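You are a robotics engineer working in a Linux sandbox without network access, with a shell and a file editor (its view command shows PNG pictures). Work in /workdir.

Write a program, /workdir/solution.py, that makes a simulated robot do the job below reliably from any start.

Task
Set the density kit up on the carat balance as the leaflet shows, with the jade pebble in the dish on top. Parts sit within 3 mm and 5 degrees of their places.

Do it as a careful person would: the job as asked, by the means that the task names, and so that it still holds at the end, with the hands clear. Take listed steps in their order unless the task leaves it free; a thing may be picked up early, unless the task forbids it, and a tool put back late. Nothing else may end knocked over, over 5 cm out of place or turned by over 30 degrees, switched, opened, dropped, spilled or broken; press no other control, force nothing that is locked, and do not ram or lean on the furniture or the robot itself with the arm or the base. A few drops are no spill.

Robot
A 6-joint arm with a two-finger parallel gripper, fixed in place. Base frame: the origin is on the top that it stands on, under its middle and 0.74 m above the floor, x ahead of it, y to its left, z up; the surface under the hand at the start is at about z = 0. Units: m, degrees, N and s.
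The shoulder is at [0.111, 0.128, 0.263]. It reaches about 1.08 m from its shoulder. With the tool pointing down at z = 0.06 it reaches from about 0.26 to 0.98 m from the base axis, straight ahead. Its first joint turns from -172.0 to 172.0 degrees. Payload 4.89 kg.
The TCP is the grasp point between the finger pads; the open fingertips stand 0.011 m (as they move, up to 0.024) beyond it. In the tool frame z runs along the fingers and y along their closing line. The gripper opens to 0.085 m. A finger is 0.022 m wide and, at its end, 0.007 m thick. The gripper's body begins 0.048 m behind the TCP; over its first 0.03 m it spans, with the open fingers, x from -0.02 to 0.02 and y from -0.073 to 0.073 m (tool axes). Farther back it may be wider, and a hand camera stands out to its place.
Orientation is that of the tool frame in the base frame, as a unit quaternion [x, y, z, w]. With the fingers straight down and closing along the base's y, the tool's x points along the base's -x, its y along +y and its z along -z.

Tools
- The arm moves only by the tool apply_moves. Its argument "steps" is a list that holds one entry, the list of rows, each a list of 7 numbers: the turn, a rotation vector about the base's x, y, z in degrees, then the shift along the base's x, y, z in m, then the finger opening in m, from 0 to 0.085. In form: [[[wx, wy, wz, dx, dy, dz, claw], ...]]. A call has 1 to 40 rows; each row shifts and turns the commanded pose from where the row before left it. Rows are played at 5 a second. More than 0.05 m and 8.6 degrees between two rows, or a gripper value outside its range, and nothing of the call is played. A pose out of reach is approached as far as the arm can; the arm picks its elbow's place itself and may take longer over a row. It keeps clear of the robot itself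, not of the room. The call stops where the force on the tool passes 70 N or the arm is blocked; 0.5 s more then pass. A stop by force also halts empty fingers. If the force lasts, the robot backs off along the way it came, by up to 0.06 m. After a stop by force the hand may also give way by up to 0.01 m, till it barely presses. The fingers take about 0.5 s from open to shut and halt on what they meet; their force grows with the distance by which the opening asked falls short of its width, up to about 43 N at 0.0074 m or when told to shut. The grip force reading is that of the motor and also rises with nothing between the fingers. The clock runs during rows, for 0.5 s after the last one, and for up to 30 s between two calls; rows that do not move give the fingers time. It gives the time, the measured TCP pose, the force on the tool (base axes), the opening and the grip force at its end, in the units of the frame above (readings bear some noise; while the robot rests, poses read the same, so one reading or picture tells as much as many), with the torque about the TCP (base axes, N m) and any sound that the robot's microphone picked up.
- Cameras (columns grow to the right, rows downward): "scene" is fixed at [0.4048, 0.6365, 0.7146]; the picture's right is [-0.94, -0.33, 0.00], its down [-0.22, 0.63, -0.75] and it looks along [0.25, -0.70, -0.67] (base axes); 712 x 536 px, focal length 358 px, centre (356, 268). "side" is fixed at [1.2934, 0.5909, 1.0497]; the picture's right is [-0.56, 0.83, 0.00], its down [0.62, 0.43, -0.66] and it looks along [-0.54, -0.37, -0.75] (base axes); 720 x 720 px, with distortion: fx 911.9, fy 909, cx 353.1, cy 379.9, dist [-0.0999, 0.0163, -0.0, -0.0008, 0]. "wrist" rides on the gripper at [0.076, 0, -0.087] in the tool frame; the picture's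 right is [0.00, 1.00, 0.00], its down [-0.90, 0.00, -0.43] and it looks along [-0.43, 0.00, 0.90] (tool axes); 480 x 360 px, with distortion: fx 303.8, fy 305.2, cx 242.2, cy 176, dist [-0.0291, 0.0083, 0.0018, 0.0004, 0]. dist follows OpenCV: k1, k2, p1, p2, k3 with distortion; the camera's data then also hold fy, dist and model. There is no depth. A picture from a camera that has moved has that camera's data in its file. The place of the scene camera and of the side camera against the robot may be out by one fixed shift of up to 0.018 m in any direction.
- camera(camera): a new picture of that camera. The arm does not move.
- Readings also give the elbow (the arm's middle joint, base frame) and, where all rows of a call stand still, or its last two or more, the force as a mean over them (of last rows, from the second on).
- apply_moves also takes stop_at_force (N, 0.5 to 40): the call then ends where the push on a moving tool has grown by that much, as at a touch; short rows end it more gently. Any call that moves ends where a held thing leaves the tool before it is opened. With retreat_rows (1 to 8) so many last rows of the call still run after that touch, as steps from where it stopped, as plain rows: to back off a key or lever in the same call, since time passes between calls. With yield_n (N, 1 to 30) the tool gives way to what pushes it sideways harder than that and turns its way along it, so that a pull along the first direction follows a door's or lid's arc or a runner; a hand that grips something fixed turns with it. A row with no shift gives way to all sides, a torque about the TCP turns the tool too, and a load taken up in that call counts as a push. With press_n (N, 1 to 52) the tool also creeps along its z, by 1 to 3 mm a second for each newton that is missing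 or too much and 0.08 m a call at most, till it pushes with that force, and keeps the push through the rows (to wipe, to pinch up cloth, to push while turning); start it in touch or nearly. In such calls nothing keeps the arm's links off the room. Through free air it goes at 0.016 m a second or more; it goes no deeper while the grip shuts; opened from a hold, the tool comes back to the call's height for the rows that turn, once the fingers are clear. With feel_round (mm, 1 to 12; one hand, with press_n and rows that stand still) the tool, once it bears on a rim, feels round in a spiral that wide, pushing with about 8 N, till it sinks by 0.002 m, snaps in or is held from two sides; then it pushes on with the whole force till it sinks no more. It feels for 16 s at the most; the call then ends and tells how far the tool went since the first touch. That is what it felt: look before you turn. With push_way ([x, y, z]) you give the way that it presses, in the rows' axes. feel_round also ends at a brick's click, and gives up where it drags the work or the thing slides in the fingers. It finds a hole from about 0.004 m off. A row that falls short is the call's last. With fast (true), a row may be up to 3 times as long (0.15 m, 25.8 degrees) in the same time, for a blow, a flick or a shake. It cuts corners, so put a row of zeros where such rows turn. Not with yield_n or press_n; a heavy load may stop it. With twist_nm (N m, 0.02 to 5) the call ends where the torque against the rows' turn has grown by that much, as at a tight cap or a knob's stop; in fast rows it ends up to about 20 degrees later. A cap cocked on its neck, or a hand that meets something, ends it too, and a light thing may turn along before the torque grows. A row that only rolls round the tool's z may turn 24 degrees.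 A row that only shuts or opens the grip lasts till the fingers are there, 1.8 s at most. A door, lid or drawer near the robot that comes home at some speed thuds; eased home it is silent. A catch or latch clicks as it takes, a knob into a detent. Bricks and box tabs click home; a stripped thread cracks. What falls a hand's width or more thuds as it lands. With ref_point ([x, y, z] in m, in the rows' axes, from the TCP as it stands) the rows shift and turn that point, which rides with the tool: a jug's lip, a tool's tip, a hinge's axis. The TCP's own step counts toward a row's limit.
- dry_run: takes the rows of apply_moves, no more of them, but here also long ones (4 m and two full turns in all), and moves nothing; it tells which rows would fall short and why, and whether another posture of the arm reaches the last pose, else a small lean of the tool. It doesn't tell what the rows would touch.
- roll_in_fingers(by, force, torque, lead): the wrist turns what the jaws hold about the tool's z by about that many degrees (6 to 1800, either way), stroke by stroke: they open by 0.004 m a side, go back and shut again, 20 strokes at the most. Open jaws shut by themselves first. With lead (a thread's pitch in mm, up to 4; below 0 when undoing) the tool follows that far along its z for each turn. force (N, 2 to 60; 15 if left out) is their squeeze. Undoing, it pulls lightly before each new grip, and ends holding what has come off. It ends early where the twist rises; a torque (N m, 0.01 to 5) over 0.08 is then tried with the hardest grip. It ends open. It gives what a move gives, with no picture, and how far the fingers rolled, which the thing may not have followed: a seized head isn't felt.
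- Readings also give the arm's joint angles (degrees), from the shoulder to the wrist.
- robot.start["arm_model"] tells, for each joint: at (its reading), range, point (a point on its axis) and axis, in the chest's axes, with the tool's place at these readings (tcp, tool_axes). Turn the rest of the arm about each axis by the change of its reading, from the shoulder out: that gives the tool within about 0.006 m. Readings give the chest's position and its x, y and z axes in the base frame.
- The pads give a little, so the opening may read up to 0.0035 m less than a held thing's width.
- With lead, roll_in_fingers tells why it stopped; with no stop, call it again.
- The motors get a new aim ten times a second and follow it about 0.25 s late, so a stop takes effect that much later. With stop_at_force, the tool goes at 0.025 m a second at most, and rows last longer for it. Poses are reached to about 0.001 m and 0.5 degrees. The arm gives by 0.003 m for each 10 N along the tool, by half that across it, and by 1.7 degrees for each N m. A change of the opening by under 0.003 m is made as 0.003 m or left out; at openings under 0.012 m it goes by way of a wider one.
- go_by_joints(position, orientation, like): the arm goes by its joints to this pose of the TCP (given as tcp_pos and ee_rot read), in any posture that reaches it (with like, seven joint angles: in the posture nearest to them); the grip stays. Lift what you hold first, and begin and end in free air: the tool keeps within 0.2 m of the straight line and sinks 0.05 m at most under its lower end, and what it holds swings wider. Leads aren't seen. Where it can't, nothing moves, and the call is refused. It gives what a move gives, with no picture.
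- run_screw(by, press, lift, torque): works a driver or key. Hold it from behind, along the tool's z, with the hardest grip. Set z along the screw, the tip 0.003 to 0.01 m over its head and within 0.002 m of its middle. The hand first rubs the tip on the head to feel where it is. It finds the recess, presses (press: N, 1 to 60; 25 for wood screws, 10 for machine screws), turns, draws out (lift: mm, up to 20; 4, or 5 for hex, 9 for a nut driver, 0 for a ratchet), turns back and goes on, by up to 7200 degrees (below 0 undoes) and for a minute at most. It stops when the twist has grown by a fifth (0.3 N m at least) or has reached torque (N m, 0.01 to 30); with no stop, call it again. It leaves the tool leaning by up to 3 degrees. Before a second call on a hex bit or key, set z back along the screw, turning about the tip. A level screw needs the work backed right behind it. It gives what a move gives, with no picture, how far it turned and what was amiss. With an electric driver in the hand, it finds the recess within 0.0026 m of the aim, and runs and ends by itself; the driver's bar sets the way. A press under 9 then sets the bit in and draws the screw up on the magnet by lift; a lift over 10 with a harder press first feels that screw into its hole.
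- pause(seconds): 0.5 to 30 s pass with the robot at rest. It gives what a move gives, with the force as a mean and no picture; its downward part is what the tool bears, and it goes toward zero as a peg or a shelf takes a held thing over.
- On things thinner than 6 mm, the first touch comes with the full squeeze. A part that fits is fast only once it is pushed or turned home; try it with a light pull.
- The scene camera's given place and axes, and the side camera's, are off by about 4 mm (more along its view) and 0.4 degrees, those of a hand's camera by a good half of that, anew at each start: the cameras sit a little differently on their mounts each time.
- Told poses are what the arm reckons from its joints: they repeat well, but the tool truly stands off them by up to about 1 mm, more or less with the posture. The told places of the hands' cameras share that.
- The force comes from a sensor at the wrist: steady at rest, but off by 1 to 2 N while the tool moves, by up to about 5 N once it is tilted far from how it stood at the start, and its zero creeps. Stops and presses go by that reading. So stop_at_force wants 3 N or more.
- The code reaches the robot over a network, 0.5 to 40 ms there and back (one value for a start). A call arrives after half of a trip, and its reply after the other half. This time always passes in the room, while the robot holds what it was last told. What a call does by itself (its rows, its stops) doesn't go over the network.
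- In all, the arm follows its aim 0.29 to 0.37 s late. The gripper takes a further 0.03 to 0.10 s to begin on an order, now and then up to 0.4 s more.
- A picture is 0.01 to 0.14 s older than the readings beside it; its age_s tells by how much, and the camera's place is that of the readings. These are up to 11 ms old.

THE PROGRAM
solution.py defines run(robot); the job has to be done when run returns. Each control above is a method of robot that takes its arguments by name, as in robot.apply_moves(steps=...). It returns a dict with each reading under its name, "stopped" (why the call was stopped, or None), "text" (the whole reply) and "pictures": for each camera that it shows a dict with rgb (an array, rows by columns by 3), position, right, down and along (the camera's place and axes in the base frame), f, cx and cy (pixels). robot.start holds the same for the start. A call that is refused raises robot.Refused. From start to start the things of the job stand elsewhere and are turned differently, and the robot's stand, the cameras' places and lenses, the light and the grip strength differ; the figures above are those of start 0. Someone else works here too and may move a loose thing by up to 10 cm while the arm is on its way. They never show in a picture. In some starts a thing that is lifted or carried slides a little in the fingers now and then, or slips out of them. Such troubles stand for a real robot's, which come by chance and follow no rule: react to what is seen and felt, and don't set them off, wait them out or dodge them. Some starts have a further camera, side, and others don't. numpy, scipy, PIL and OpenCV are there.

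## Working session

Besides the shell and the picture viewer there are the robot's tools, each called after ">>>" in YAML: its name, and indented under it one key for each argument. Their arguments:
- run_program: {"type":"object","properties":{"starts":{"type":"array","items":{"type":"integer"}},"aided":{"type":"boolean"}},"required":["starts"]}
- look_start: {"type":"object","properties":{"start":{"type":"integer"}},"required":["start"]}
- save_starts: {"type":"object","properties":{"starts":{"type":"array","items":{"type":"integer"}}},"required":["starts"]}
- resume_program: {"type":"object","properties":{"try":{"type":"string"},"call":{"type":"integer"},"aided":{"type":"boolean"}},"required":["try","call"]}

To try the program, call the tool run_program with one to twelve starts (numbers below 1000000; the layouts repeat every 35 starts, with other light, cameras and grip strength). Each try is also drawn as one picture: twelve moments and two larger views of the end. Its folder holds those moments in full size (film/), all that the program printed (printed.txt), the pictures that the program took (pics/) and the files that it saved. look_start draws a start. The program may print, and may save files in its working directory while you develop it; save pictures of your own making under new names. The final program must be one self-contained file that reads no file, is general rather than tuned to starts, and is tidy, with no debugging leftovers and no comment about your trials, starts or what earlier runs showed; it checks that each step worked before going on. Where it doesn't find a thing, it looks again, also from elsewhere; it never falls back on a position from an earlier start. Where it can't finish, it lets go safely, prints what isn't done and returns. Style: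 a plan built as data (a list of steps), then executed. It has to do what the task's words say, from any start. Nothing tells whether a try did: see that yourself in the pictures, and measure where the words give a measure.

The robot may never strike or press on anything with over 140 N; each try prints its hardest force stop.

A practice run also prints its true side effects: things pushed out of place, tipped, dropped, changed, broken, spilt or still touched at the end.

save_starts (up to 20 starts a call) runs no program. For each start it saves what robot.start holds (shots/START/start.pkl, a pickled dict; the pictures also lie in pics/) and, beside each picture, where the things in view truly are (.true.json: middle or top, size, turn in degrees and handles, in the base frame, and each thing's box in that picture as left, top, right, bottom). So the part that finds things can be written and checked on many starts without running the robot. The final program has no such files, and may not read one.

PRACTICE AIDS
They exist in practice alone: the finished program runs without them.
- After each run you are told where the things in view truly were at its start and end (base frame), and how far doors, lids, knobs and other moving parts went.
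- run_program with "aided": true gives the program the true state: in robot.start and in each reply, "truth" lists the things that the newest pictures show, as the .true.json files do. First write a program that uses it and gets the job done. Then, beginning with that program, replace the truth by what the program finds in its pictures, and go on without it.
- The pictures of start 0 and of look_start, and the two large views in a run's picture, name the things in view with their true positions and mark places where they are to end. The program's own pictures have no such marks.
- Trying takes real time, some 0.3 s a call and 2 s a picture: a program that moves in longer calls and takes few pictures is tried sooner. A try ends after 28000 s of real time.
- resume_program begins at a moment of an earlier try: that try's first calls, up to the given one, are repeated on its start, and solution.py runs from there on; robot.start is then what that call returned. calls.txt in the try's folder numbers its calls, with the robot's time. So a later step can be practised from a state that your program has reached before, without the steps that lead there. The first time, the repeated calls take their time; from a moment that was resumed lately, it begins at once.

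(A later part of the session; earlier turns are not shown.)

```bash
cd /workdir && cat src/e_search.py src/f_rig.py
```

```text
class Sweep:
    """Searches a patch of the table for a shape, by how well its marks run along the edges of several views."""

    def __init__(self, views, origin, x, y, cell):
        self.views, self.origin, self.ranges, self.cell, self.layers = views, origin, (x, y), cell, {}
        self.grid = np.stack(np.meshgrid(np.arange(*x, cell), np.arange(*y, cell), [0.0]), -1)[:, :, 0]
        self.grain = []
        for view in views:
            tone = cv2.GaussianBlur(np.sqrt(view.rgb.astype(np.float32) / 255 + 0.02), (0, 0), 1.0)
            gy, gx = np.gradient(tone, axis=(0, 1))
            xx, yy, xy = (gx * gx).sum(2), (gy * gy).sum(2), (gx * gy).sum(2)
            grain = np.dstack([xx - yy, 2 * xy]) / (xx + yy + 0.012 ** 2)[..., None] * view.free[..., None]
            blur = 0.4 * cell * view.focal[0] / max(view.eye[2] / max(-view.camera[2, 2], 0.4), 0.1)
            self.grain.append(cv2.GaussianBlur(grain.astype(np.float32), (0, 0), max(blur, 0.5)))

    def _layer(self, level):
        """At this level, per cell, the form that tells how well a 3D tangent runs along the pictures' edges."""
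        if level not in self.layers:
            points = carry(self.origin, self.grid + UP * level * self.cell)
            total = np.zeros((6, *points.shape[:2]), np.float32)
            seen = np.full(points.shape[:2], 0.7, np.float32)
            for view, grain in zip(self.views, self.grain):
                pixels, local = view.project(points)
                shown = view.shows(pixels, local)
                c, s = np.moveaxis(sample(grain, pixels) * shown[..., None], -1, 0)
                right, down, along = (self.origin[:3, :3].T @ view.camera[:3, :3]).T
                ray = (local[..., :2] / np.maximum(local[..., 2:], 0.03)).astype(np.float32)
                a = [right[i] - ray[..., 0] * along[i] for i in range(3)]
                b = [down[i] - ray[..., 1] * along[i] for i in range(3)]
                for k, (i, j) in enumerate(zip(*np.triu_indices(3))):
                    total[k] -= (c * (a[i] * a[j] - b[i] * b[j]) + s * (a[i] * b[j] + b[i] * a[j])) * (1 if i == j else 2)
                seen += shown
            self.layers[level] = total / seen
        return self.layers[level]

    def _tint(self, level, colour):
        """At this level, per cell, how much the pictures show of the colour."""
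        if (level, colour) not in self.layers:
            points = carry(self.origin, self.grid + UP * level * self.cell)
            total, seen = 0.0, 0.7
            for view in self.views:
                pixels, local = view.project(points)
                shown = view.shows(pixels, local)
                total, seen = total + shown * sample(view.tint(colour), pixels), seen + shown
            self.layers[level, colour] = (total / seen).astype(np.float32)[None]
        return self.layers[level, colour]

    def _peaks(self, shape, lie, yaws):
        """Pairs (score, pose) of the shape, lying as given, that score more than their neighbours, the best first."""
        marks = shape.all_marks if tilt_of(lie) > 60 * DEG else shape.marks
        points, tangents = carry(lie, np.vstack([marks[:, :3], shape.skin])), marks[:, 3:] @ lie[:3, :3].T
        if yaws is None:
            period = shape.period if abs(lie[2, 2]) > 0.999 else 2 * PI
            yaws = np.arange(0, period + 1e-6, self.cell / np.hypot(*points[:, :2].T).max())
        rows, columns = self.grid.shape[:2]
        top, turn = np.full((rows, columns), -1.0, np.float32), np.zeros((rows, columns))
        first, second = np.triu_indices(3)
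        for yaw in yaws:
            score, ways = np.zeros((rows, columns), np.float32), carry(flat(yaw=yaw), tangents)
            cells = np.round(carry(flat(yaw=yaw), points) / self.cell).astype(int).tolist()
            for (dx, dy, level), weights in itertools.zip_longest(cells, (ways[:, first] * ways[:, second]).tolist()):
                if abs(dx) >= columns or abs(dy) >= rows:
                    continue
                into = score[max(-dy, 0):rows - max(dy, 0), max(-dx, 0):columns - max(dx, 0)]
                layer = self._layer(level) if weights else self._tint(level, shape.colour)
                layer = layer[:, max(dy, 0):rows + min(dy, 0), max(dx, 0):columns + min(dx, 0)]
                for channel, weight in zip(layer, weights or [0.6 * len(tangents) / len(shape.skin)]):
                    if abs(weight) > 0.05:
                        into += weight * channel
            turn[score > top] = yaw
            top = np.maximum(top, score)
        peaks = np.argwhere(top == ndimage.maximum_filter(top, 5))
        for row, column in peaks[np.argsort(-top[tuple(peaks.T)])][:400]:
            yield top[row, column] / len(marks), self.origin @ flat(*self.grid[row, column], turn[row, column]) @ lie

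    def best(self, shape, count, lies=(np.eye(4),), yaws=None, avoid=None):
        """The likeliest poses of the shape, lying in one of these ways, that rest on the table or on the solids to avoid."""
        peaks = heapq.merge(*(self._peaks(shape, lie, yaws) for lie in lies), key=lambda pair: -pair[0])
        return list(itertools.islice((T for _, T in peaks if avoid is None or abs(overlap(shape, T, avoid)) < 0.02), count))

    def coarser(self):
        return Sweep(self.views, self.origin, *self.ranges, 0.007)

    def patches(self, colour, avoid, count=2):
        """Poses on the strongest patches of the colour at any height, with x along their length."""
        volume = np.concatenate([self._tint(level, colour) for level in range(round(0.24 / self.cell))])
        points = carry(self.origin, self.grid + UP * self.cell * np.arange(len(volume))[:, None, None, None])
        likely = volume > 0.25
        volume[likely] *= avoid.distance(points[likely]) > 0.003
        for _ in range(count):
            peak = np.unravel_index(np.argmax(ndimage.uniform_filter(volume, 3)), volume.shape)
            if volume[peak] > 0.35:
                labels = ndimage.label(volume > 0.7 * volume[peak], np.ones((3, 3, 3)))[0]
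                patch = points[labels == labels[peak]]
                length = np.linalg.svd(patch - patch.mean(0), full_matrices=False)[2][0]
                yield flat(*patch.mean(0), np.arctan2(length[1], length[0])) @ pose(turn=(0, -np.arcsin(length[2]), 0))
                volume[np.linalg.norm(points - patch.mean(0), axis=3) < 0.07] = 0


def overlap(shape, T, solids):
    """How deep the thing at T reaches into the solids or the table."""
    centres, radii = carry(T, shape.balls[:, :3]), shape.balls[:, 3]
    return (radii - np.minimum(solids.distance(centres), centres[:, 2])).max()


def measure(name, T, views, slack=RESTING, others=None, **options):
    if name == PEBBLE:
        return fit_blob(SHAPES[name], T, views, slack, others)
    return fit(SHAPES[name], T, views, slack, others=others, **options)


def best_of(fits):
    return max(fits, key=lambda found: found.merit, default=Fit(np.eye(4), 0.0, 0.0))


def grope(name, starts, views, slack, others):
    """The best fit from many starting poses."""
    rough = sorted((measure(name, T, views, slack, others, reaches=(8, 4, 2)) for T in starts), key=lambda found: -found.merit)
    return best_of(measure(name, found.pose, views, slack, others) for found in rough[:4])


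def around(T, xs, ys, zs, tips=(0,)):
    """Poses round T: shifted along the axes, and tipped about the y axis."""
    return [pose((x, y, z), (0, tip, 0)) @ T for x, y, z, tip in itertools.product(xs, ys, zs, tips)]


def odd_lies(shape):
    """The ways in which a fallen part may rest: leaning with any side up, or lying on top of something."""
    leans = [pose(turn=(tilt, 0, 0)) @ flat(yaw=spin) for tilt in np.arange(1, 12) * 15 * DEG
             for spin in np.linspace(0, shape.period, 1 + int(shape.period * np.sin(tilt) / (16 * DEG)), endpoint=False)]
    return [shape.laid(T) for T in leans] + [shifted(lie, UP * h) for lie in shape.lies for h in np.arange(0.014, 0.16, 0.007)]


def candidates(name, sweep, others, avoid):
    """Batches of fits of the thing in the sweep: upright, by its colour alone, lying in other ways, and in any way."""
    shape, views = SHAPES[name], sweep.views
    for lie in shape.lies:
        guesses = sweep.best(shape, 4, [lie], np.arange(-24, 25, 1.2) * DEG if name == LEAFLET else None, avoid)
        yield [measure(name, T, views, RESTING, others) for T in guesses]
        if name not in (LEAFLET, REST):
            fits = [measure(name, T, views, LOOSE, others, reaches=(10, 8, 6, 4, 3, 2, 1.5)) for T in guesses]
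            yield [dataclasses.replace(found, support=found.support - 0.05) for found in fits]
        if name in (HANGER, PEBBLE) and lie is shape.lies[0]:
            rolls, shifts = (np.arange(24) * 15 * DEG, (-0.02, 0, 0.02)) if name == HANGER else ((0,), (0,))
            for patch in sweep.patches(shape.colour, avoid):
                patch = patch if name == HANGER else flat(*patch[:3, 3])
                starts = [patch @ pose((x, 0, 0), (roll, 0, 0)) @ pose(-shape.skin.mean(0)) for roll in rolls for x in shifts]
                yield [grope(name, [T for T in starts if overlap(shape, T, avoid) < 0.025], views, LOOSE, others)]
    if name in (FRAME, BRIDGE, CUP, DISH):
        guesses = sweep.coarser().best(shape, 120, odd_lies(shape), avoid=avoid)
        fits = [grope(name, guesses[first::4], views, LOOSE, others) for first in range(4)]
        yield [dataclasses.replace(found, support=found.support - 0.05) for found in fits]


def search(name, sweeps, others, avoid):
    """Fits of the thing anywhere in the sweeps that rest on the table or on the solids to avoid, the best first."""
    fits = []
    for batches in itertools.zip_longest(*(candidates(name, sweep, others, avoid) for sweep in sweeps), fillvalue=()):
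        fits += [found for batch in batches for found in batch if -0.012 < overlap(SHAPES[name], found.pose, avoid) < 0.008]
        if best_of(fits).merit > 0.6:
            break
    return sorted(fits, key=lambda found: -found.merit)


def balance_likeness(T, view):
    """How well brightness and blueness round pose T follow the balance: white case, dark panel, blue top round it."""
    panel = [(x, 0.0962 + 0.053 * share, 0.058 - 0.0284 * share, light, blue)
             for x, share, light, blue in [(x, 0.35, 0.6, -0.3) for x in np.linspace(-0.035, 0.035, 6)]
             + [(x, share, 0.15, 0.3) for x in np.linspace(-0.07, 0.07, 10) for share in (0.75, 0.9)]
             + [(x, 0.35, 0.45, 1.3) for x in (-0.07, -0.063, 0.063, 0.07)]]
    top = [(x, y, PLATE_TOP, 0.85, 0) for x in np.linspace(-0.07, 0.07, 5) for y in (-0.075, 0.072, 0.087)]
    top += [(x, y, PLATE_TOP, 0.85, 0) for x in (-0.07, 0.07) for y in (-0.04, 0, 0.04)]
    slots = [(x, y, 0.065, 0.35, 0) for x in (-0.02, 0, 0.02) for y in (-0.053, -0.041, 0.041, 0.053)]
    table = [(x, y, 0, 0.45, 1) for x in (-0.15, 0.15) for y in np.linspace(0, 0.16, 5)]
    table += [(x, 0.21, 0, 0.45, 1) for x in np.linspace(-0.09, 0.09, 5)]
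    spots = np.array(panel + top + slots + table)
    pixels, local = view.project(carry(T, spots[:, :3]))
    shown = view.shows(pixels, local)
    if shown.mean() < 0.6:
        return 0.0
    colour = sample(view.rgb, pixels[None, shown])[0].astype(float)
    seen = colour.mean(1), (colour[:, 2] - colour[:, 0]) / (colour.sum(1) + 60)
    return np.mean([np.nan_to_num(np.corrcoef(seen[k], spots[shown, 3 + k])[0, 1]) for k in (0, 1)])


def spot_balance(views):
    """Poses at which the far views may show the balance, with a score, the best first. The robot stands on its table."""
    shape, guesses = SHAPES[BALANCE], []
    for view in views:
        sweep = Sweep([view], np.eye(4), span(1.0), span(1.0), 0.008)
        peaks = [T for sector in np.arange(0, 360, 2.5).reshape(18, -1) for T in sweep.best(shape, 100, yaws=sector * DEG)]
        peaks = [T for T in peaks if np.all(np.abs(inverse(T)[:2, 3] - TABLE_MIDDLE) < TABLE_HALF)]
        guesses += sorted(peaks, key=lambda T: -balance_likeness(T, view))[:25]
    spots = []
    for T in guesses:
        fits = [fit(shape, T, [view], RESTING * (1, 1, 20, 1, 1, 1), (6, 4, 3, 2, 2, 1.5)) for view in views]
        scores = [found.support * balance_likeness(found.pose, view) for found, view in zip(fits, views)]
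        spots.append((sum(scores), fits[np.argmax(scores)].pose))
    return sorted(spots, key=lambda pair: -pair[0])


# ---------------------------------------------------------------- moving and looking

TABLE = box(span(2), span(2), (-0.1, 0))
TRAVEL, CARRY, NEAR, CREEP = 0.04, 0.025, 0.005, 0.0006
MARGIN = 0.022


def told_pose(reply):
    return pose(reply['tcp_pos'], Rotation.from_quat(reply['ee_rot']).as_rotvec())


def apart(A, B):
    """The distance and the angle between two poses."""
    return np.linalg.norm(A[:3, 3] - B[:3, 3]), np.linalg.norm(rotvec(A[:3, :3] @ B[:3, :3].T))


def heights(balls, T):
    """The lowest and the highest point of the balls at pose T."""
    z = carry(T, balls[:, :3])[:, 2]
    return (z - balls[:, 3]).min(), (z + balls[:, 3]).max()


class Rig:
    """The robot, with what it knows of the things round it. Speeds are in metres a row."""

    def __init__(self, robot):
        self.robot, self.arm = robot, Arm(robot.start)
        self.tool, self.width, self.claw = told_pose(robot.start), robot.start['gripper_width'], OPEN
        self.told_mount = inverse(self.tool) @ camera_pose(robot.start['pictures']['wrist'])
        self.mount = self.told_mount.copy()
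        self.room, self.unseen, self.places, self.seated = list(STAND), [], {}, []
        self.held, self.in_hand, self.stopped = None, np.eye(4), None

    def things(self, without=(), opaque=False):
        return [solid for name, T in self.places.items() if name not in without
                for solid in placed(SHAPES[name].blockers if opaque else SHAPES[name].solids, T)]

    def solids(self, without=()):
        return self.room + self.unseen + self.things(without)

    def roof(self):
        """The height of the tallest loose thing. The hand travels above it, as such things may get moved."""
        loose = {FRAME, REST} - {self.held, *self.seated}
        return max(heights(SHAPES[name].balls, np.eye(4))[1] for name in loose)

    def obstacles(self):
        return Solids([box(span(2), span(2), (-0.1, self.roof()))] + self.solids())

    def blockers(self, without=()):
        load = placed(SHAPES[self.held].blockers, self.tool @ self.in_hand) if self.held not in (None, *without) else []
        return Solids(STAND + load + self.things(without, opaque=True))

    def balls(self):
        hand = hand_balls(np.clip(self.width, 0, OPEN))
        return np.vstack([hand, moved_balls(SHAPES[self.held].balls, self.in_hand)]) if self.held else hand

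    def play(self, poses, rest=2, **options):
        """Sends one row a pose, then rows that stand still. True if nothing stopped them."""
        chain = [self.tool]
        for T in poses:
            chain += line(chain[-1], T, 0.048, 8.4 * DEG)[1:]
        rows = [[*rotvec(B[:3, :3] @ A[:3, :3].T) / DEG, *(B[:3, 3] - A[:3, 3]), self.claw] for A, B in zip(chain, chain[1:])]
        rows += [[0] * 6 + [self.claw]] * rest
        for part in np.array_split(np.array(rows, float), 1 + (len(rows) - 1) // 40):
            reply = self.robot.apply_moves(steps=[part.tolist()], **options)
            self.tool, self.width, self.stopped = told_pose(reply), reply['gripper_width'], reply['stopped']
            self.note('reply', part, reply)
            if self.stopped:
                return False
        return True

    def follow(self, path, speed, **options):
        if not self.play(timed(path, speed), **options) or apart(self.tool, path[-1])[0] > 0.008:
            raise Trouble(f'the arm stopped short of its aim ({self.stopped})')

    def move(self, B, speed=NEAR, **options):
        self.follow(line(self.tool, B), speed, **options)

    def settle(self, B, point=(0, 0, 0), tries=8):
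        """Brings the tool to B more closely than one move does; this point of the tool counts most."""
        for attempt in range(tries):
            error = carry(B, point) - carry(self.tool, point)
            turned = apart(self.tool, B)[1] > (0.3 + 0.1 * attempt) * DEG
            if np.linalg.norm(error * (1, 1, 0.3)) < (0.4 + 0.05 * attempt) * MM and not turned:
                break
            goal = B if turned else shifted(self.tool, error)
            self.play([between(self.tool, goal, share) for share in (0.5, 1)])

    def grip(self, opening):
        self.claw = float(np.clip(opening, 0, OPEN))
        self.play([], rest=5)

    def raised(self, T, rise):
        """The tool pose that much above T, or as far above it as the arm reaches."""
        column = np.array([shifted(T, UP * h) for h in np.linspace(0, max(rise, 0), 20)])
        return column[np.logical_and.accumulate(self.arm.solve(column[1:])[1]).sum()]

    def overhead(self, T, rise=0.0):
        """The tool pose from which to travel: above T by this rise at least, and clear of the roof."""
        return self.raised(T, max(rise, self.roof() + MARGIN + 0.002 - heights(self.balls(), T)[0]))

    def ascend(self, B):
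        if B[2, 3] > self.tool[2, 3] + 0.003:
            self.move(B, CARRY / 2 if self.held else CARRY)

    def way(self, B):
        """The lowest path to B that keeps the margin from the obstacles, but for its two ends; else None."""
        A, balls, solids = self.tool, self.balls(), self.obstacles()
        ends = self.arm.clearance([A, B], balls, solids)
        lowest = min(self.arm.wrist(A)[2], self.arm.wrist(B)[2])
        for inner, height in itertools.product((0.0, 0.4), [None, *np.arange(lowest, 0.85, 0.02)]):
            path = line(A, B) if height is None else self.arm.route(A, B, height, inner)
            stack = np.array(path)
            wanted = np.minimum.reduce([np.full(len(path), MARGIN)] + [
                gap - MM + 0.1 * np.linalg.norm(stack[:, :3, 3] - end[:3, 3], axis=1) for gap, end in zip(ends, (A, B))])
            roll = self.arm.solve(stack)[0][:, [0, 5]]
            if len(path) > 1 and np.abs(np.diff(roll, axis=0)).max() < 30 * DEG and all(
                    (self.arm.clearance(stack[first::4], balls, solids) >= wanted[first::4]).all()
                    for first in (2, 0, 1, 3) if first < len(path)):
                return path
        return None

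    def travel(self, B):
        """Takes the tool to B over everything in between. False if there is no free way."""
        self.ascend(self.overhead(self.tool))
        path = self.way(B)
        if path is not None:
            self.follow(path, CARRY if self.held else TRAVEL)
        return path is not None

    def go(self, B):
        if not self.travel(B):
            raise Trouble('no free way was found for the arm')

    def look(self):
        picture = self.robot.camera(camera='wrist')['pictures']['wrist']
        self.tool[:3, :3] = (camera_pose(picture) @ inverse(self.told_mount))[:3, :3]
        view = View(picture, self.tool.copy(), self.mount, np.clip(self.width, 0, OPEN))
        view.cover(self.arm.solve(self.tool[None])[3][0])
        return view

    def look_round(self, points, distance, count, without=(), taken=()):
        """Views of the points from so many sides, clear of the things in between and unlike those taken."""
        points = np.atleast_2d(points)
        target = points.mean(0)
        gaze = self.mount[:3, :3] @ unit(np.array([0, -0.08, 1]))
        poses = []
        for yaw, pitch, far in itertools.product(np.arange(12) * 30 * DEG, (0, 15 * DEG, -15 * DEG), (1, 1.25, 1.45, 1.7)):
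            T = tool_pose((0, 0, 0), yaw, pitch)
            poses.append((shifted(T, target - T[:3, :3] @ (far * distance * gaze + self.mount[:3, 3])), far, pitch))
        stack = np.array([T for T, _, _ in poses])
        eyes = (stack @ self.mount)[:, :3, 3]
        blockers, rolls = self.blockers(without), self.arm.solve(stack)[0][:, 5]
        merit = np.array([-3 * blockers.hide(eye, points).mean() - 1.5 * (far - 1) - 0.5 * abs(pitch)
                          for eye, (_, far, pitch) in zip(eyes, poses)])
        merit[self.arm.clearance(stack, self.balls(), self.obstacles()) < 0.02] = -np.inf
        views = []
        while len(views) < count and np.isfinite(merit).any():
            unlike = [np.linalg.norm(unit(eyes - target) - unit(view.eye - target), axis=1) for view in (*taken, *views)]
            turn = np.abs(rolls - self.arm.solve(self.tool[None])[0][0, 5])
            best = np.argmax(merit - 0.15 * turn + 2 * np.min([np.full(len(eyes), 0.6), *unlike], 0))
            merit[best] = -np.inf
            if self.travel(stack[best]):
                views.append(self.look())
        return views

    def note(self, *what):
        pass
```

```bash
cd /workdir && cat src/g_plan.py src/h_find.py
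```

```text
# ---------------------------------------------------------------- the plan

@dataclass(frozen=True)
class Site:
    """A place where a part can be gripped, in its own frame.

    across is the heading of the closing line, bite how far the fingertips pass the point.
    """
    point: tuple
    across: float
    width: float
    bite: float
    cost: float = 0.0


@dataclass(frozen=True)
class Step:
    """Puts a part onto another, with its origin at this height on the other's axis.

    entry is how far above its seat the part meets its pins, slots or rim, and meets at what height of its own.
    squeeze is how far the jaws are told to close beyond its width, drop from how high it is let go.
    """
    words: str
    part: str
    onto: str
    height: float
    entry: float
    sites: list
    meets: float = 0.0
    squeeze: float = 0.008
    drop: float = 0.0006


def all_round(height, width, bite, cost=lambda across: 0.0):
    return [Site((0, 0, height), across, width, bite, cost(across)) for across in np.arange(12) * PI / 12]


PLAN = [
    Step("the frame onto the pan's pins", FRAME, BALANCE, PAN_TOP, 0.013,
         [Site((s * 0.0538, 0, 0.112), 0, 0.0078, 0.014) for s in SIDES]
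         + [Site((s * 0.0538, 0, z), 0, 0.0078, 0.004, 1 + 10 * z) for s in SIDES for z in (0.05, 0.08, 0.112)]
         + [Site((s * 0.0538, 0, 0.112), PI / 2, 0.0134, 0.014, 0.6) for s in SIDES]
         + [Site((s * 0.0538, 0, z), PI / 2, 0.0134, 0.008, 1 + 10 * z) for s in SIDES for z in (0.05, 0.08)]),
    Step('the bridge into the two slots', BRIDGE, BALANCE, PLATE_TOP, 0.006,
         [Site((0, s * 0.035, 0.026), 0, 0.0576, bite, cost) for s in SIDES for bite, cost in ((0.011, 0), (0.005, 1))]),
    Step("the cup into the bridge's ring", CUP, BRIDGE, 0.031, 0.005,
         all_round(0.057, 0.051, 0.013) + all_round(0.018, 0.05, 0.011, lambda across: 1.0), squeeze=0.003),
    Step("the hanger onto the frame's pins", HANGER, FRAME, 0.0426, 0.014,
         [Site((x, 0, 0.093), PI / 2, 0.018, 0.009, 20 * abs(x)) for x in (0, -0.02, 0.02, -0.036, 0.036, -0.052, 0.052)]
         + [Site((0, 0, z), 0, 0.006, 0.006, cost) for z, cost in ((0.068, 1.0), (0.059, 1.5))]
         + [Site((0, 0, 0.0042), 0, 0.032, 0.004, 2.0)], meets=BAR_UNDER),
    Step("the dish onto the hanger's pin", DISH, HANGER, BAR_TOP, 0.008,
         all_round(0.017, 0.0458, 0.009) + all_round(0, 0.026, 0.006, lambda across: 0.5)),
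    Step('the pebble into the dish', PEBBLE, DISH, DISH_FLOOR, 0.0,
         all_round(0.009, 0.024, 0.005, lambda across: abs(np.cos(across))), squeeze=0.012, drop=0.0066),
]


@dataclass
class Grip:
    """The tool's pose on a part, in the part's frame, and the jaws' opening before and on it."""
    pose: np.ndarray
    width: float
    opening: float
    cost: float
    room_cost: float = None

    def hand(self):
        """Balls that cover the hand with the jaws open, and its fingers when they are on the part."""
        shut = hand_balls(self.width)
        return np.vstack([hand_balls(self.opening), shut[shut[:, 2] > -0.02]])


def grips_on(step, T):
    """The grips that the part's sites offer as it stands or lies at pose T."""
    for site, side, pitch, room in itertools.product(step.sites, (0, PI), np.arange(-60, 61, 15) * DEG, (0.026, 0.012)):
        closing = T[:3, :3] @ (np.cos(site.across + side), np.sin(site.across + side), 0)
        if abs(closing[2]) > 0.2:
            continue
        heading = np.arctan2(closing[1], closing[0]) - PI / 2
        tool = flat(*carry(T, site.point), heading) @ pose(turn=(np.arcsin(closing[2]), 0, 0)) @ tool_pose((0, 0, 0), 0, pitch)
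        toward_corner = max(0.011 - site.bite, 0) * np.clip(pitch / (30 * DEG), -1, 1)
        tool = tool @ pose((toward_corner, 0, site.bite - fingertip(site.width)))
        hides_seat = carry(inverse(tool) @ T, SHAPES[step.part].middle)[0] > 0.025
        cost = site.cost + 0.4 * (room < 0.02) + 1.0 * hides_seat
        yield Grip(inverse(T) @ tool, site.width, min(site.width + room, OPEN), cost)


# ---------------------------------------------------------------- finding the things

FOUND = 0.45
SEATED = np.array([0.003, 0.003, 0.003, 2 * DEG, 2 * DEG, 3 * DEG])


def misfit(name, T, seat):
    """How far the part at T is from this seat, sideways, in height and in angle; turns that leave it alike don't count."""
    shape, error = SHAPES[name], inverse(seat) @ T
    shift = carry(error, shape.middle) - shape.middle
    turn = abs(wrap(yaw_of(error) * 2 * PI / shape.period)) * shape.period / (2 * PI) if shape.period else 0.0
    return np.hypot(*shift[:2]), abs(shift[2]), max(turn, tilt_of(error))


def slack_at(T):
    return RESTING if tilt_of(T) < 1.5 * DEG and abs(T[2, 3]) < 0.002 else LOOSE


class Finder(Rig):
    """Keeps track of where the things are. bench is the pose that the table's things are laid out from."""

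    def __init__(self, robot):
        super().__init__(robot)
        self.bench, self.lost = np.eye(4), set()

    def find_balance(self):
        """Spots the balance in the fixed cameras, if need be with the arm out of their way. Returns hand-camera views of it."""
        pictures = {name: picture for name, picture in self.robot.start['pictures'].items() if name != 'wrist'}
        self.ascend(self.raised(self.tool, 0.33 - self.tool[2, 3]))
        self.unseen = [box(span(2), span(2), (0, 0.27))]
        home, tried = self.tool.copy(), []
        for attempt in range(5):
            spots = spot_balance([View(picture) for picture in pictures.values()])
            for score, T in [spot for spot in spots if all(apart(spot[1], old)[0] > 0.12 for old in tried)][:1]:
                if score > 0.33 or attempt >= 2:
                    tried.append(T)
                    views = self.look_round(carry(T, (0, 0.02, 0.05)), 0.42, 3)
                    if self.shows_balance(views, T):
                        return views
            self.travel(self.arm.drawn_in(home, 0.4 - 0.05 * (attempt % 2), 0.1 + 0.1 * (attempt % 2)))
            pictures = {name: self.robot.camera(camera=name)['pictures'][name] for name in pictures}
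        raise Unable("the balance isn't to be seen")

    def shows_balance(self, views, T):
        """Searches the views for the balance round pose T; if it is there, sets the hand camera's mount right on it."""
        shape = SHAPES[BALANCE]
        sweep = Sweep(views, flat(*T[:2, 3], 0, yaw_of(T)), span(0.28), span(0.28), 0.005)
        guesses = [guess for sector in np.arange(-45, 315, 1.5).reshape(4, -1) for guess in sweep.best(shape, 2, yaws=sector * DEG)]
        found = best_of(fit(shape, guess, views) for guess in guesses)
        if found.merit < 0.35:
            return False
        found = fit(shape, found.pose, views, reaches=(6, 6, 4, 3, 2, 1.5, 1.5), mount=self.mount)
        if found.merit < 0.5:
            self.mount[:] = self.told_mount
            return False
        self.bench = self.places[BALANCE] = found.pose
        self.room.append(box(span(2), (-1, -0.41), (0, 2), self.bench))
        return True

    def look_over_table(self, taken, spots=(-0.3, 0.3), depth=0.03, count=3):
        spots = sorted((carry(self.bench, (u, depth, 0.03)) for u in spots), key=lambda p: np.linalg.norm(p - self.tool[:3, 3]))
        return [view for spot in spots for view in self.look_round(spot, 0.42, count, taken=taken)]

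    def table_sweep(self, views):
        return Sweep(views, self.bench, span(0.6), (-0.33, 0.28), 0.005)

    def seek(self, name, *sweeps):
        """Searches the sweeps for a thing, and notes its place if it is there."""
        yaws = np.arange(-24, 25, 1.2) * DEG if name == LEAFLET else None
        others, avoid = self.blockers([name]), Solids(STAND + self.things([name]))
        found = max((search(name, sweep, others, avoid, yaws) for sweep in sweeps), key=lambda found: found.merit)
        self.note('seek', name, found)
        if found.merit >= FOUND:
            self.places[name] = found.pose
        return found.merit >= FOUND

    def survey(self):
        """Finds every thing on the table from above, and sets the hand camera's mount right on the balance."""
        views = self.find_balance()
        self.unseen = [box(span(2), (-0.41, -0.05), (0, 0.27), self.bench), box(span(2), (-0.05, 0.3), (0, 0.16), self.bench)]
        views += self.look_over_table([])
        self.places[BALANCE] = fit(SHAPES[BALANCE], self.bench, views, reaches=(4, 3, 2, 1.5, 1.5), mount=self.mount).pose
        missing = [LEAFLET, REST, BRIDGE, HANGER, FRAME, PEBBLE, DISH, CUP]
        for depth in (0.15, -0.1, None):
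            sweep = self.table_sweep(views)
            missing = [name for name in missing if not self.seek(name, sweep)]
            if not missing or depth is None:
                break
            views += self.look_over_table(views, (-0.35, 0, 0.35), depth, 2)
        self.unseen = [] if LEAFLET in self.places else self.unseen[:1]
        close = self.look_round(carry(self.bench, (0, 0, PAN_TOP)), 0.2, 4, [BALANCE])
        found = fit(SHAPES[BALANCE], self.places[BALANCE], close + views[:3], reaches=(6, 4, 3, 2, 1.5, 1.5, 1.5),
                    others=self.blockers([BALANCE]), mount=self.mount)
        self.note('calibrate', BALANCE, found)
        self.places[BALANCE] = found.pose
        self.refresh(views)

    def refresh(self, views, without=()):
        """Fits the loose things in these views anew, and marks those as lost that are no longer where they were."""
        for name, T in list(self.places.items()):
            if name in (BALANCE, *without, *self.seated):
                continue
            found = measure(name, T, views, slack_at(T), self.blockers([name]))
            if found.merit > 0.55 and found.seen > 1:
                self.places[name] = found.pose
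            elif found.seen > 0.6 and found.support * min(1.0, found.tinted + 0.4) < 0.38:
                self.note('gone', name, found)
                self.lost.add(name)

    def look_at(self, name, count=2):
        points = carry(self.places[name], SHAPES[name].marks[::5, :3])
        return self.look_round(points, 0.2 + 0.4 * np.ptp(points[:, 2]), count, [name])

    def find_again(self, name):
        """Looks for a thing that isn't where it was: round that place first, then all over the table."""
        def top(views):
            return Sweep(views, self.places[BALANCE] @ flat(z=PLATE_TOP), span(0.15), span(0.15), 0.004)

        self.lost.discard(name)
        if name in self.places:
            centre = carry(self.places[name], SHAPES[name].middle) * (1, 1, 0)
            views = self.look_round(centre + 0.03 * UP, 0.38, 4, [name])
            near = Sweep(views, shifted(self.bench, centre - self.bench[:3, 3]), span(0.26), span(0.26), 0.004)
            if self.seek(name, near, top(views)):
                return True
        views = []
        for depth in (0.03, 0.15, -0.1):
            views += self.look_over_table(views, (-0.33, 0, 0.33), depth, 2)
            if self.seek(name, self.table_sweep(views), top(views)):
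                return True
        return False

    def locate(self, name):
        """Measures a part that isn't seated from close by, and finds the things again that have gone from their places."""
        for attempt in range(3):
            if (attempt or name in self.lost or name not in self.places) and not self.find_again(name):
                break
            views = self.look_at(name, 2 if slack_at(self.places[name]) is RESTING else 4)
            T, others = self.places[name], self.blockers([name])
            found = measure(name, T, views, slack_at(T), others, reaches=(10, 6, 4, 3, 2, 1.5, 1.5))
            if found.merit < FOUND and T[2, 3] > 0.03:
                found = grope(name, around(T, span(0.006), span(0.006), (0, 0.007, 0.014)), views, LOOSE, others)
            self.note('locate', name, found)
            if found.merit >= FOUND:
                self.places[name] = found.pose
                self.refresh(views, [name])
                for other in sorted(self.lost):
                    self.find_again(other)
                return
        raise Unable(f"the {name} isn't to be seen")

    def confirm(self, name):
        """Makes sure in a new picture that the part and its neighbours are still in their places. Returns its pose."""
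        T, views = self.places[name], [self.look()]
        found = measure(name, T, views, slack_at(T) * (0.2, 0.2, 0.02, 0.1, 0.1, 0.2), self.blockers([name]))
        self.note('hover', name, found)
        if found.seen > 0.15 and (found.support < 0.42 or misfit(name, found.pose, T)[0] > 0.004):
            self.lost.add(name)
        self.refresh(views, [name])
        if self.lost:
            raise Trouble(f"the {' and the '.join(sorted(self.lost))} can't be seen in the same place any more")
        return T if name == PEBBLE else found.pose

    def on_seat(self, step, T):
        sideways, height, angle = misfit(step.part, T, self.places[step.onto] @ flat(z=step.height))
        if step.part == PEBBLE:
            return sideways < 0.012 and height < 0.005
        return sideways < 0.0026 and height < 0.0025 and angle < 4 * DEG

    def is_seated(self, step, views):
        """Whether the views show the part on its seat; None if they show too little of it."""
        name = step.part
        found = measure(name, self.places[name], views, SEATED, self.blockers([name]))
        self.note('seated', name, found, (misfit(name, found.pose, self.places[step.onto] @ flat(z=step.height)) / np.array([MM, MM, DEG])).round(1))
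        if dataclasses.replace(found, tinted=1.0).merit < FOUND:
            return None if found.seen < 0.3 else False
        self.places[name] = found.pose
        return self.on_seat(step, found.pose)
```

```bash
cd /workdir && cat src/i_pick.py
```

```text
# ---------------------------------------------------------------- choosing a grip

DEAD_END = 100.0


@dataclass
class Move:
    """A grip, and the pose to take the part to."""
    cost: float
    grip: Grip
    target: np.ndarray
    to_seat: bool = False


def backed(tool):
    """The tool pose drawn back along the fingers."""
    return tool @ pose((0, 0, -0.04))


def way_in(name, T, tool):
    """Tool poses from above the part at T down to this one; the last stretch runs along the fingers."""
    back = backed(tool)
    top = shifted(back, UP * max(heights(SHAPES[name].balls, T)[1] + 0.04 - back[2, 3], 0.005))
    return line(top, back) + line(back, tool)[1:]


def lean_cost(grip, T):
    """What the tool's lean speaks against this grip on a part at T; inf if it is too much or the table is in the way."""
    tool = T @ grip.pose
    lean = np.arccos(np.clip(-tool[2, 2], -1, 1))
    if lean > 66 * DEG or abs(tool[2, 1]) > 0.3 or heights(grip.hand, tool)[0] < 0.001:
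        return np.inf
    return (lean / (25 * DEG)) ** 2


def grips_for(step, T):
    """The grips that the part at T and the table leave room for, with the tool's lean counted in their cost."""
    grips = [dataclasses.replace(grip, cost=grip.cost + lean_cost(grip, T)) for grip in grips_on(step, T)]
    return [grip for grip in grips if np.isfinite(grip.cost)
            and SHAPES[step.part].gap(moved_balls(hand_balls(grip.width + 0.004), grip.pose)) > -0.0015]


def free_twist(name, grip):
    """How a part is turned on its target: a round one till the jaws close along x, the pebble till the tool is upright."""
    if name == PEBBLE:
        return pose(SHAPES[name].middle, rotvec(TOOL_DOWN @ inverse(grip.pose))) @ pose(-SHAPES[name].middle)
    return flat(yaw=0 if SHAPES[name].period else -np.arctan2(grip.pose[1, 1], grip.pose[0, 1]))


def stopovers(name, T):
    """The ways to lay the part down that bring it nearer to upright than it is at T, the nearest first."""
    shape = SHAPES[name]
    return sorted((lie for lie in shape.lies + shape.tips if tilt_of(lie) < tilt_of(T) - 15 * DEG), key=tilt_of)


def as_it_lies(name, T):
    """The way to lay the part down that is nearest to how it is at T."""
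    shape = SHAPES[name]
    same = [lie for lie in shape.lies if abs(tilt_of(lie) - tilt_of(T)) < 15 * DEG
            and (not shape.period or np.abs(lie[2, :3]) @ np.abs(T[2, :3]) > np.cos(15 * DEG))]
    return same[0] if same else shape.laid(T if shape.period else pose(turn=(tilt_of(T), 0, 0)))


class Picker(Finder):
    """Chooses grips and places that leave room for the hand and the arm."""

    def rise(self, name, T):
        """How far the part at T has to go up to be above the things near it."""
        near = np.vstack([moved_balls(SHAPES[other].balls, P) for other, P in self.places.items() if other not in (name, LEAFLET)])
        near = near[np.linalg.norm(near[:, :2] - carry(T, SHAPES[name].middle)[:2], axis=1) < 0.16]
        return max((near[:, 2] + near[:, 3]).max(initial=0) + 0.02 - heights(SHAPES[name].balls, T)[0], 0.03)

    def room_cost(self, name, T, grip, solids):
        """What speaks against this grip on the part at T, on the way in and straight up with it; inf if it can't be had."""
        tool = T @ grip.pose
        way, rise = way_in(name, T, tool)[::-2], UP * self.rise(name, T)
        poses = way + line(tool, shifted(tool, rise), 0.015) + line(way[-1], shifted(backed(tool), 0.5 * rise), 0.015)
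        joints, fine, links, _ = self.arm.solve(np.array(poses))
        if not fine.all() or heights(links[0], np.eye(4))[0] < 0.015:
            return np.inf
        hand = np.vstack([moved_balls(hand_balls(grip.opening), inverse(T) @ step) for step in way])
        if SHAPES[name].gap(hand) < 0.0015 or (gap := self.arm.clearance(poses, grip.hand, solids).min()) < 0.0015:
            return np.inf
        stretch = max(0.0, 1 - joints[:, 2].min() / (35 * DEG))
        roll = max(0.0, np.abs(joints[:, 5]).max() / PI - 0.8)
        return 1.5 * max(0.0, 1 - gap / 0.015) + 2 * stretch + roll

    def choose(self, name, T, grips, targets):
        """The best move by one of the grips that takes the part from T to one of the targets; else None."""
        options = []
        for grip in grips:
            twist = free_twist(name, grip)
            ends = [(cost, target @ twist) for target in targets if np.isfinite(cost := lean_cost(grip, target @ twist))]
            if ends:
                rolls = self.arm.solve(np.array([T] + [end for _, end in ends]) @ grip.pose)[0][:, 5]
                options += [Move(grip.cost + cost + 0.1 * abs(roll - rolls[0]), grip, end) for (cost, end), roll in zip(ends, rolls[1:])]
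        solids, best, known = Solids(self.solids([name])), Move(np.inf, None, None), {}
        for move in sorted(options, key=lambda move: move.cost):
            if move.cost > best.cost - 0.1:
                break
            if move.grip.room_cost is None:
                move.grip.room_cost = self.room_cost(name, T, move.grip, solids)
            move.cost += move.grip.room_cost
            if move.cost < best.cost - 0.1:
                key = (*np.round(move.target @ move.grip.pose, 4).flat, move.grip.opening)
                if key not in known:
                    known[key] = self.room_cost(name, move.target, move.grip, solids)
                move.cost += known[key]
                best = min(best, move, key=lambda move: move.cost)
        return best if best.grip else None

    def seats(self, step):
        """The poses in which the part may be let go over its seat."""
        turns = np.arange(0, 2 * PI - 1e-6, SHAPES[step.part].period or 15 * DEG)
        return [self.places[step.onto] @ flat(z=step.height + step.drop, yaw=turn) for turn in turns]

    def free_spots(self, name, near, lie):
        """Spots clear of the rest, in easy reach and near this point: for each the poses of a part that lies as given."""
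        grid = np.array([(u, v, 0.02) for u in np.arange(-0.42, 0.43, 0.03) for v in np.arange(-0.12, 0.16, 0.03)])
        grid = carry(self.bench, grid)
        plate, half, _ = STAND[0]
        room = Solids([(plate, half + 0.1 * UP, False)] + self.things([name])).distance(grid)
        strain = np.maximum(np.abs(np.linalg.norm(grid[:, :2], axis=1) - 0.57) - 0.2, 0)
        worth = np.minimum(room, 0.11) - 0.05 * np.linalg.norm((grid - near)[:, :2], axis=1) - 0.3 * strain
        need = np.linalg.norm(carry(lie, SHAPES[name].edges[:, :3])[:, :2], axis=1).max() + 0.015
        spots = []
        for index in np.argsort(-worth):
            if room[index] > max(need, 0.06) and len(spots) < 5 and all(np.linalg.norm(grid[index] - s) > 0.08 for s in spots):
                spots.append(grid[index])
        lies = [lie] if tilt_of(lie) < 0.01 else [lie, SHAPES[name].laid(lie @ flat(yaw=PI))]
        return [[flat(*spot[:2], 0, turn) @ one for one in lies for turn in np.arange(12) * PI / 6] for spot in spots]

    def next_move(self, step, T, ahead=True, may_seat=True):
        """The move for the part at T: to its seat, else to a stop on the table; None if no grip serves.

        A stop is chosen, looking one move ahead, so that the part can be brought on from there.
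        """
        name, grips = step.part, grips_for(step, T)
        move = may_seat and self.choose(name, T, grips, self.seats(step))
        if move:
            return dataclasses.replace(move, to_seat=True)
        for lie in stopovers(name, T) + [as_it_lies(name, T)] * ahead:
            moves = []
            for poses in self.free_spots(name, T[:3, 3], lie):
                if not ahead and (move := self.choose(name, T, grips, poses)):
                    return move
                for alike in [poses[turn::12] for turn in range(12)] * ahead:
                    if move := self.choose(name, T, grips, alike):
                        onward = self.next_move(step, move.target, ahead=False)
                        moves.append(dataclasses.replace(move, cost=move.cost + (onward.cost if onward else DEAD_END)))
                if any(move.cost < DEAD_END for move in moves):
                    break
            if moves:
                return min(moves, key=lambda move: move.cost)
        return None
```

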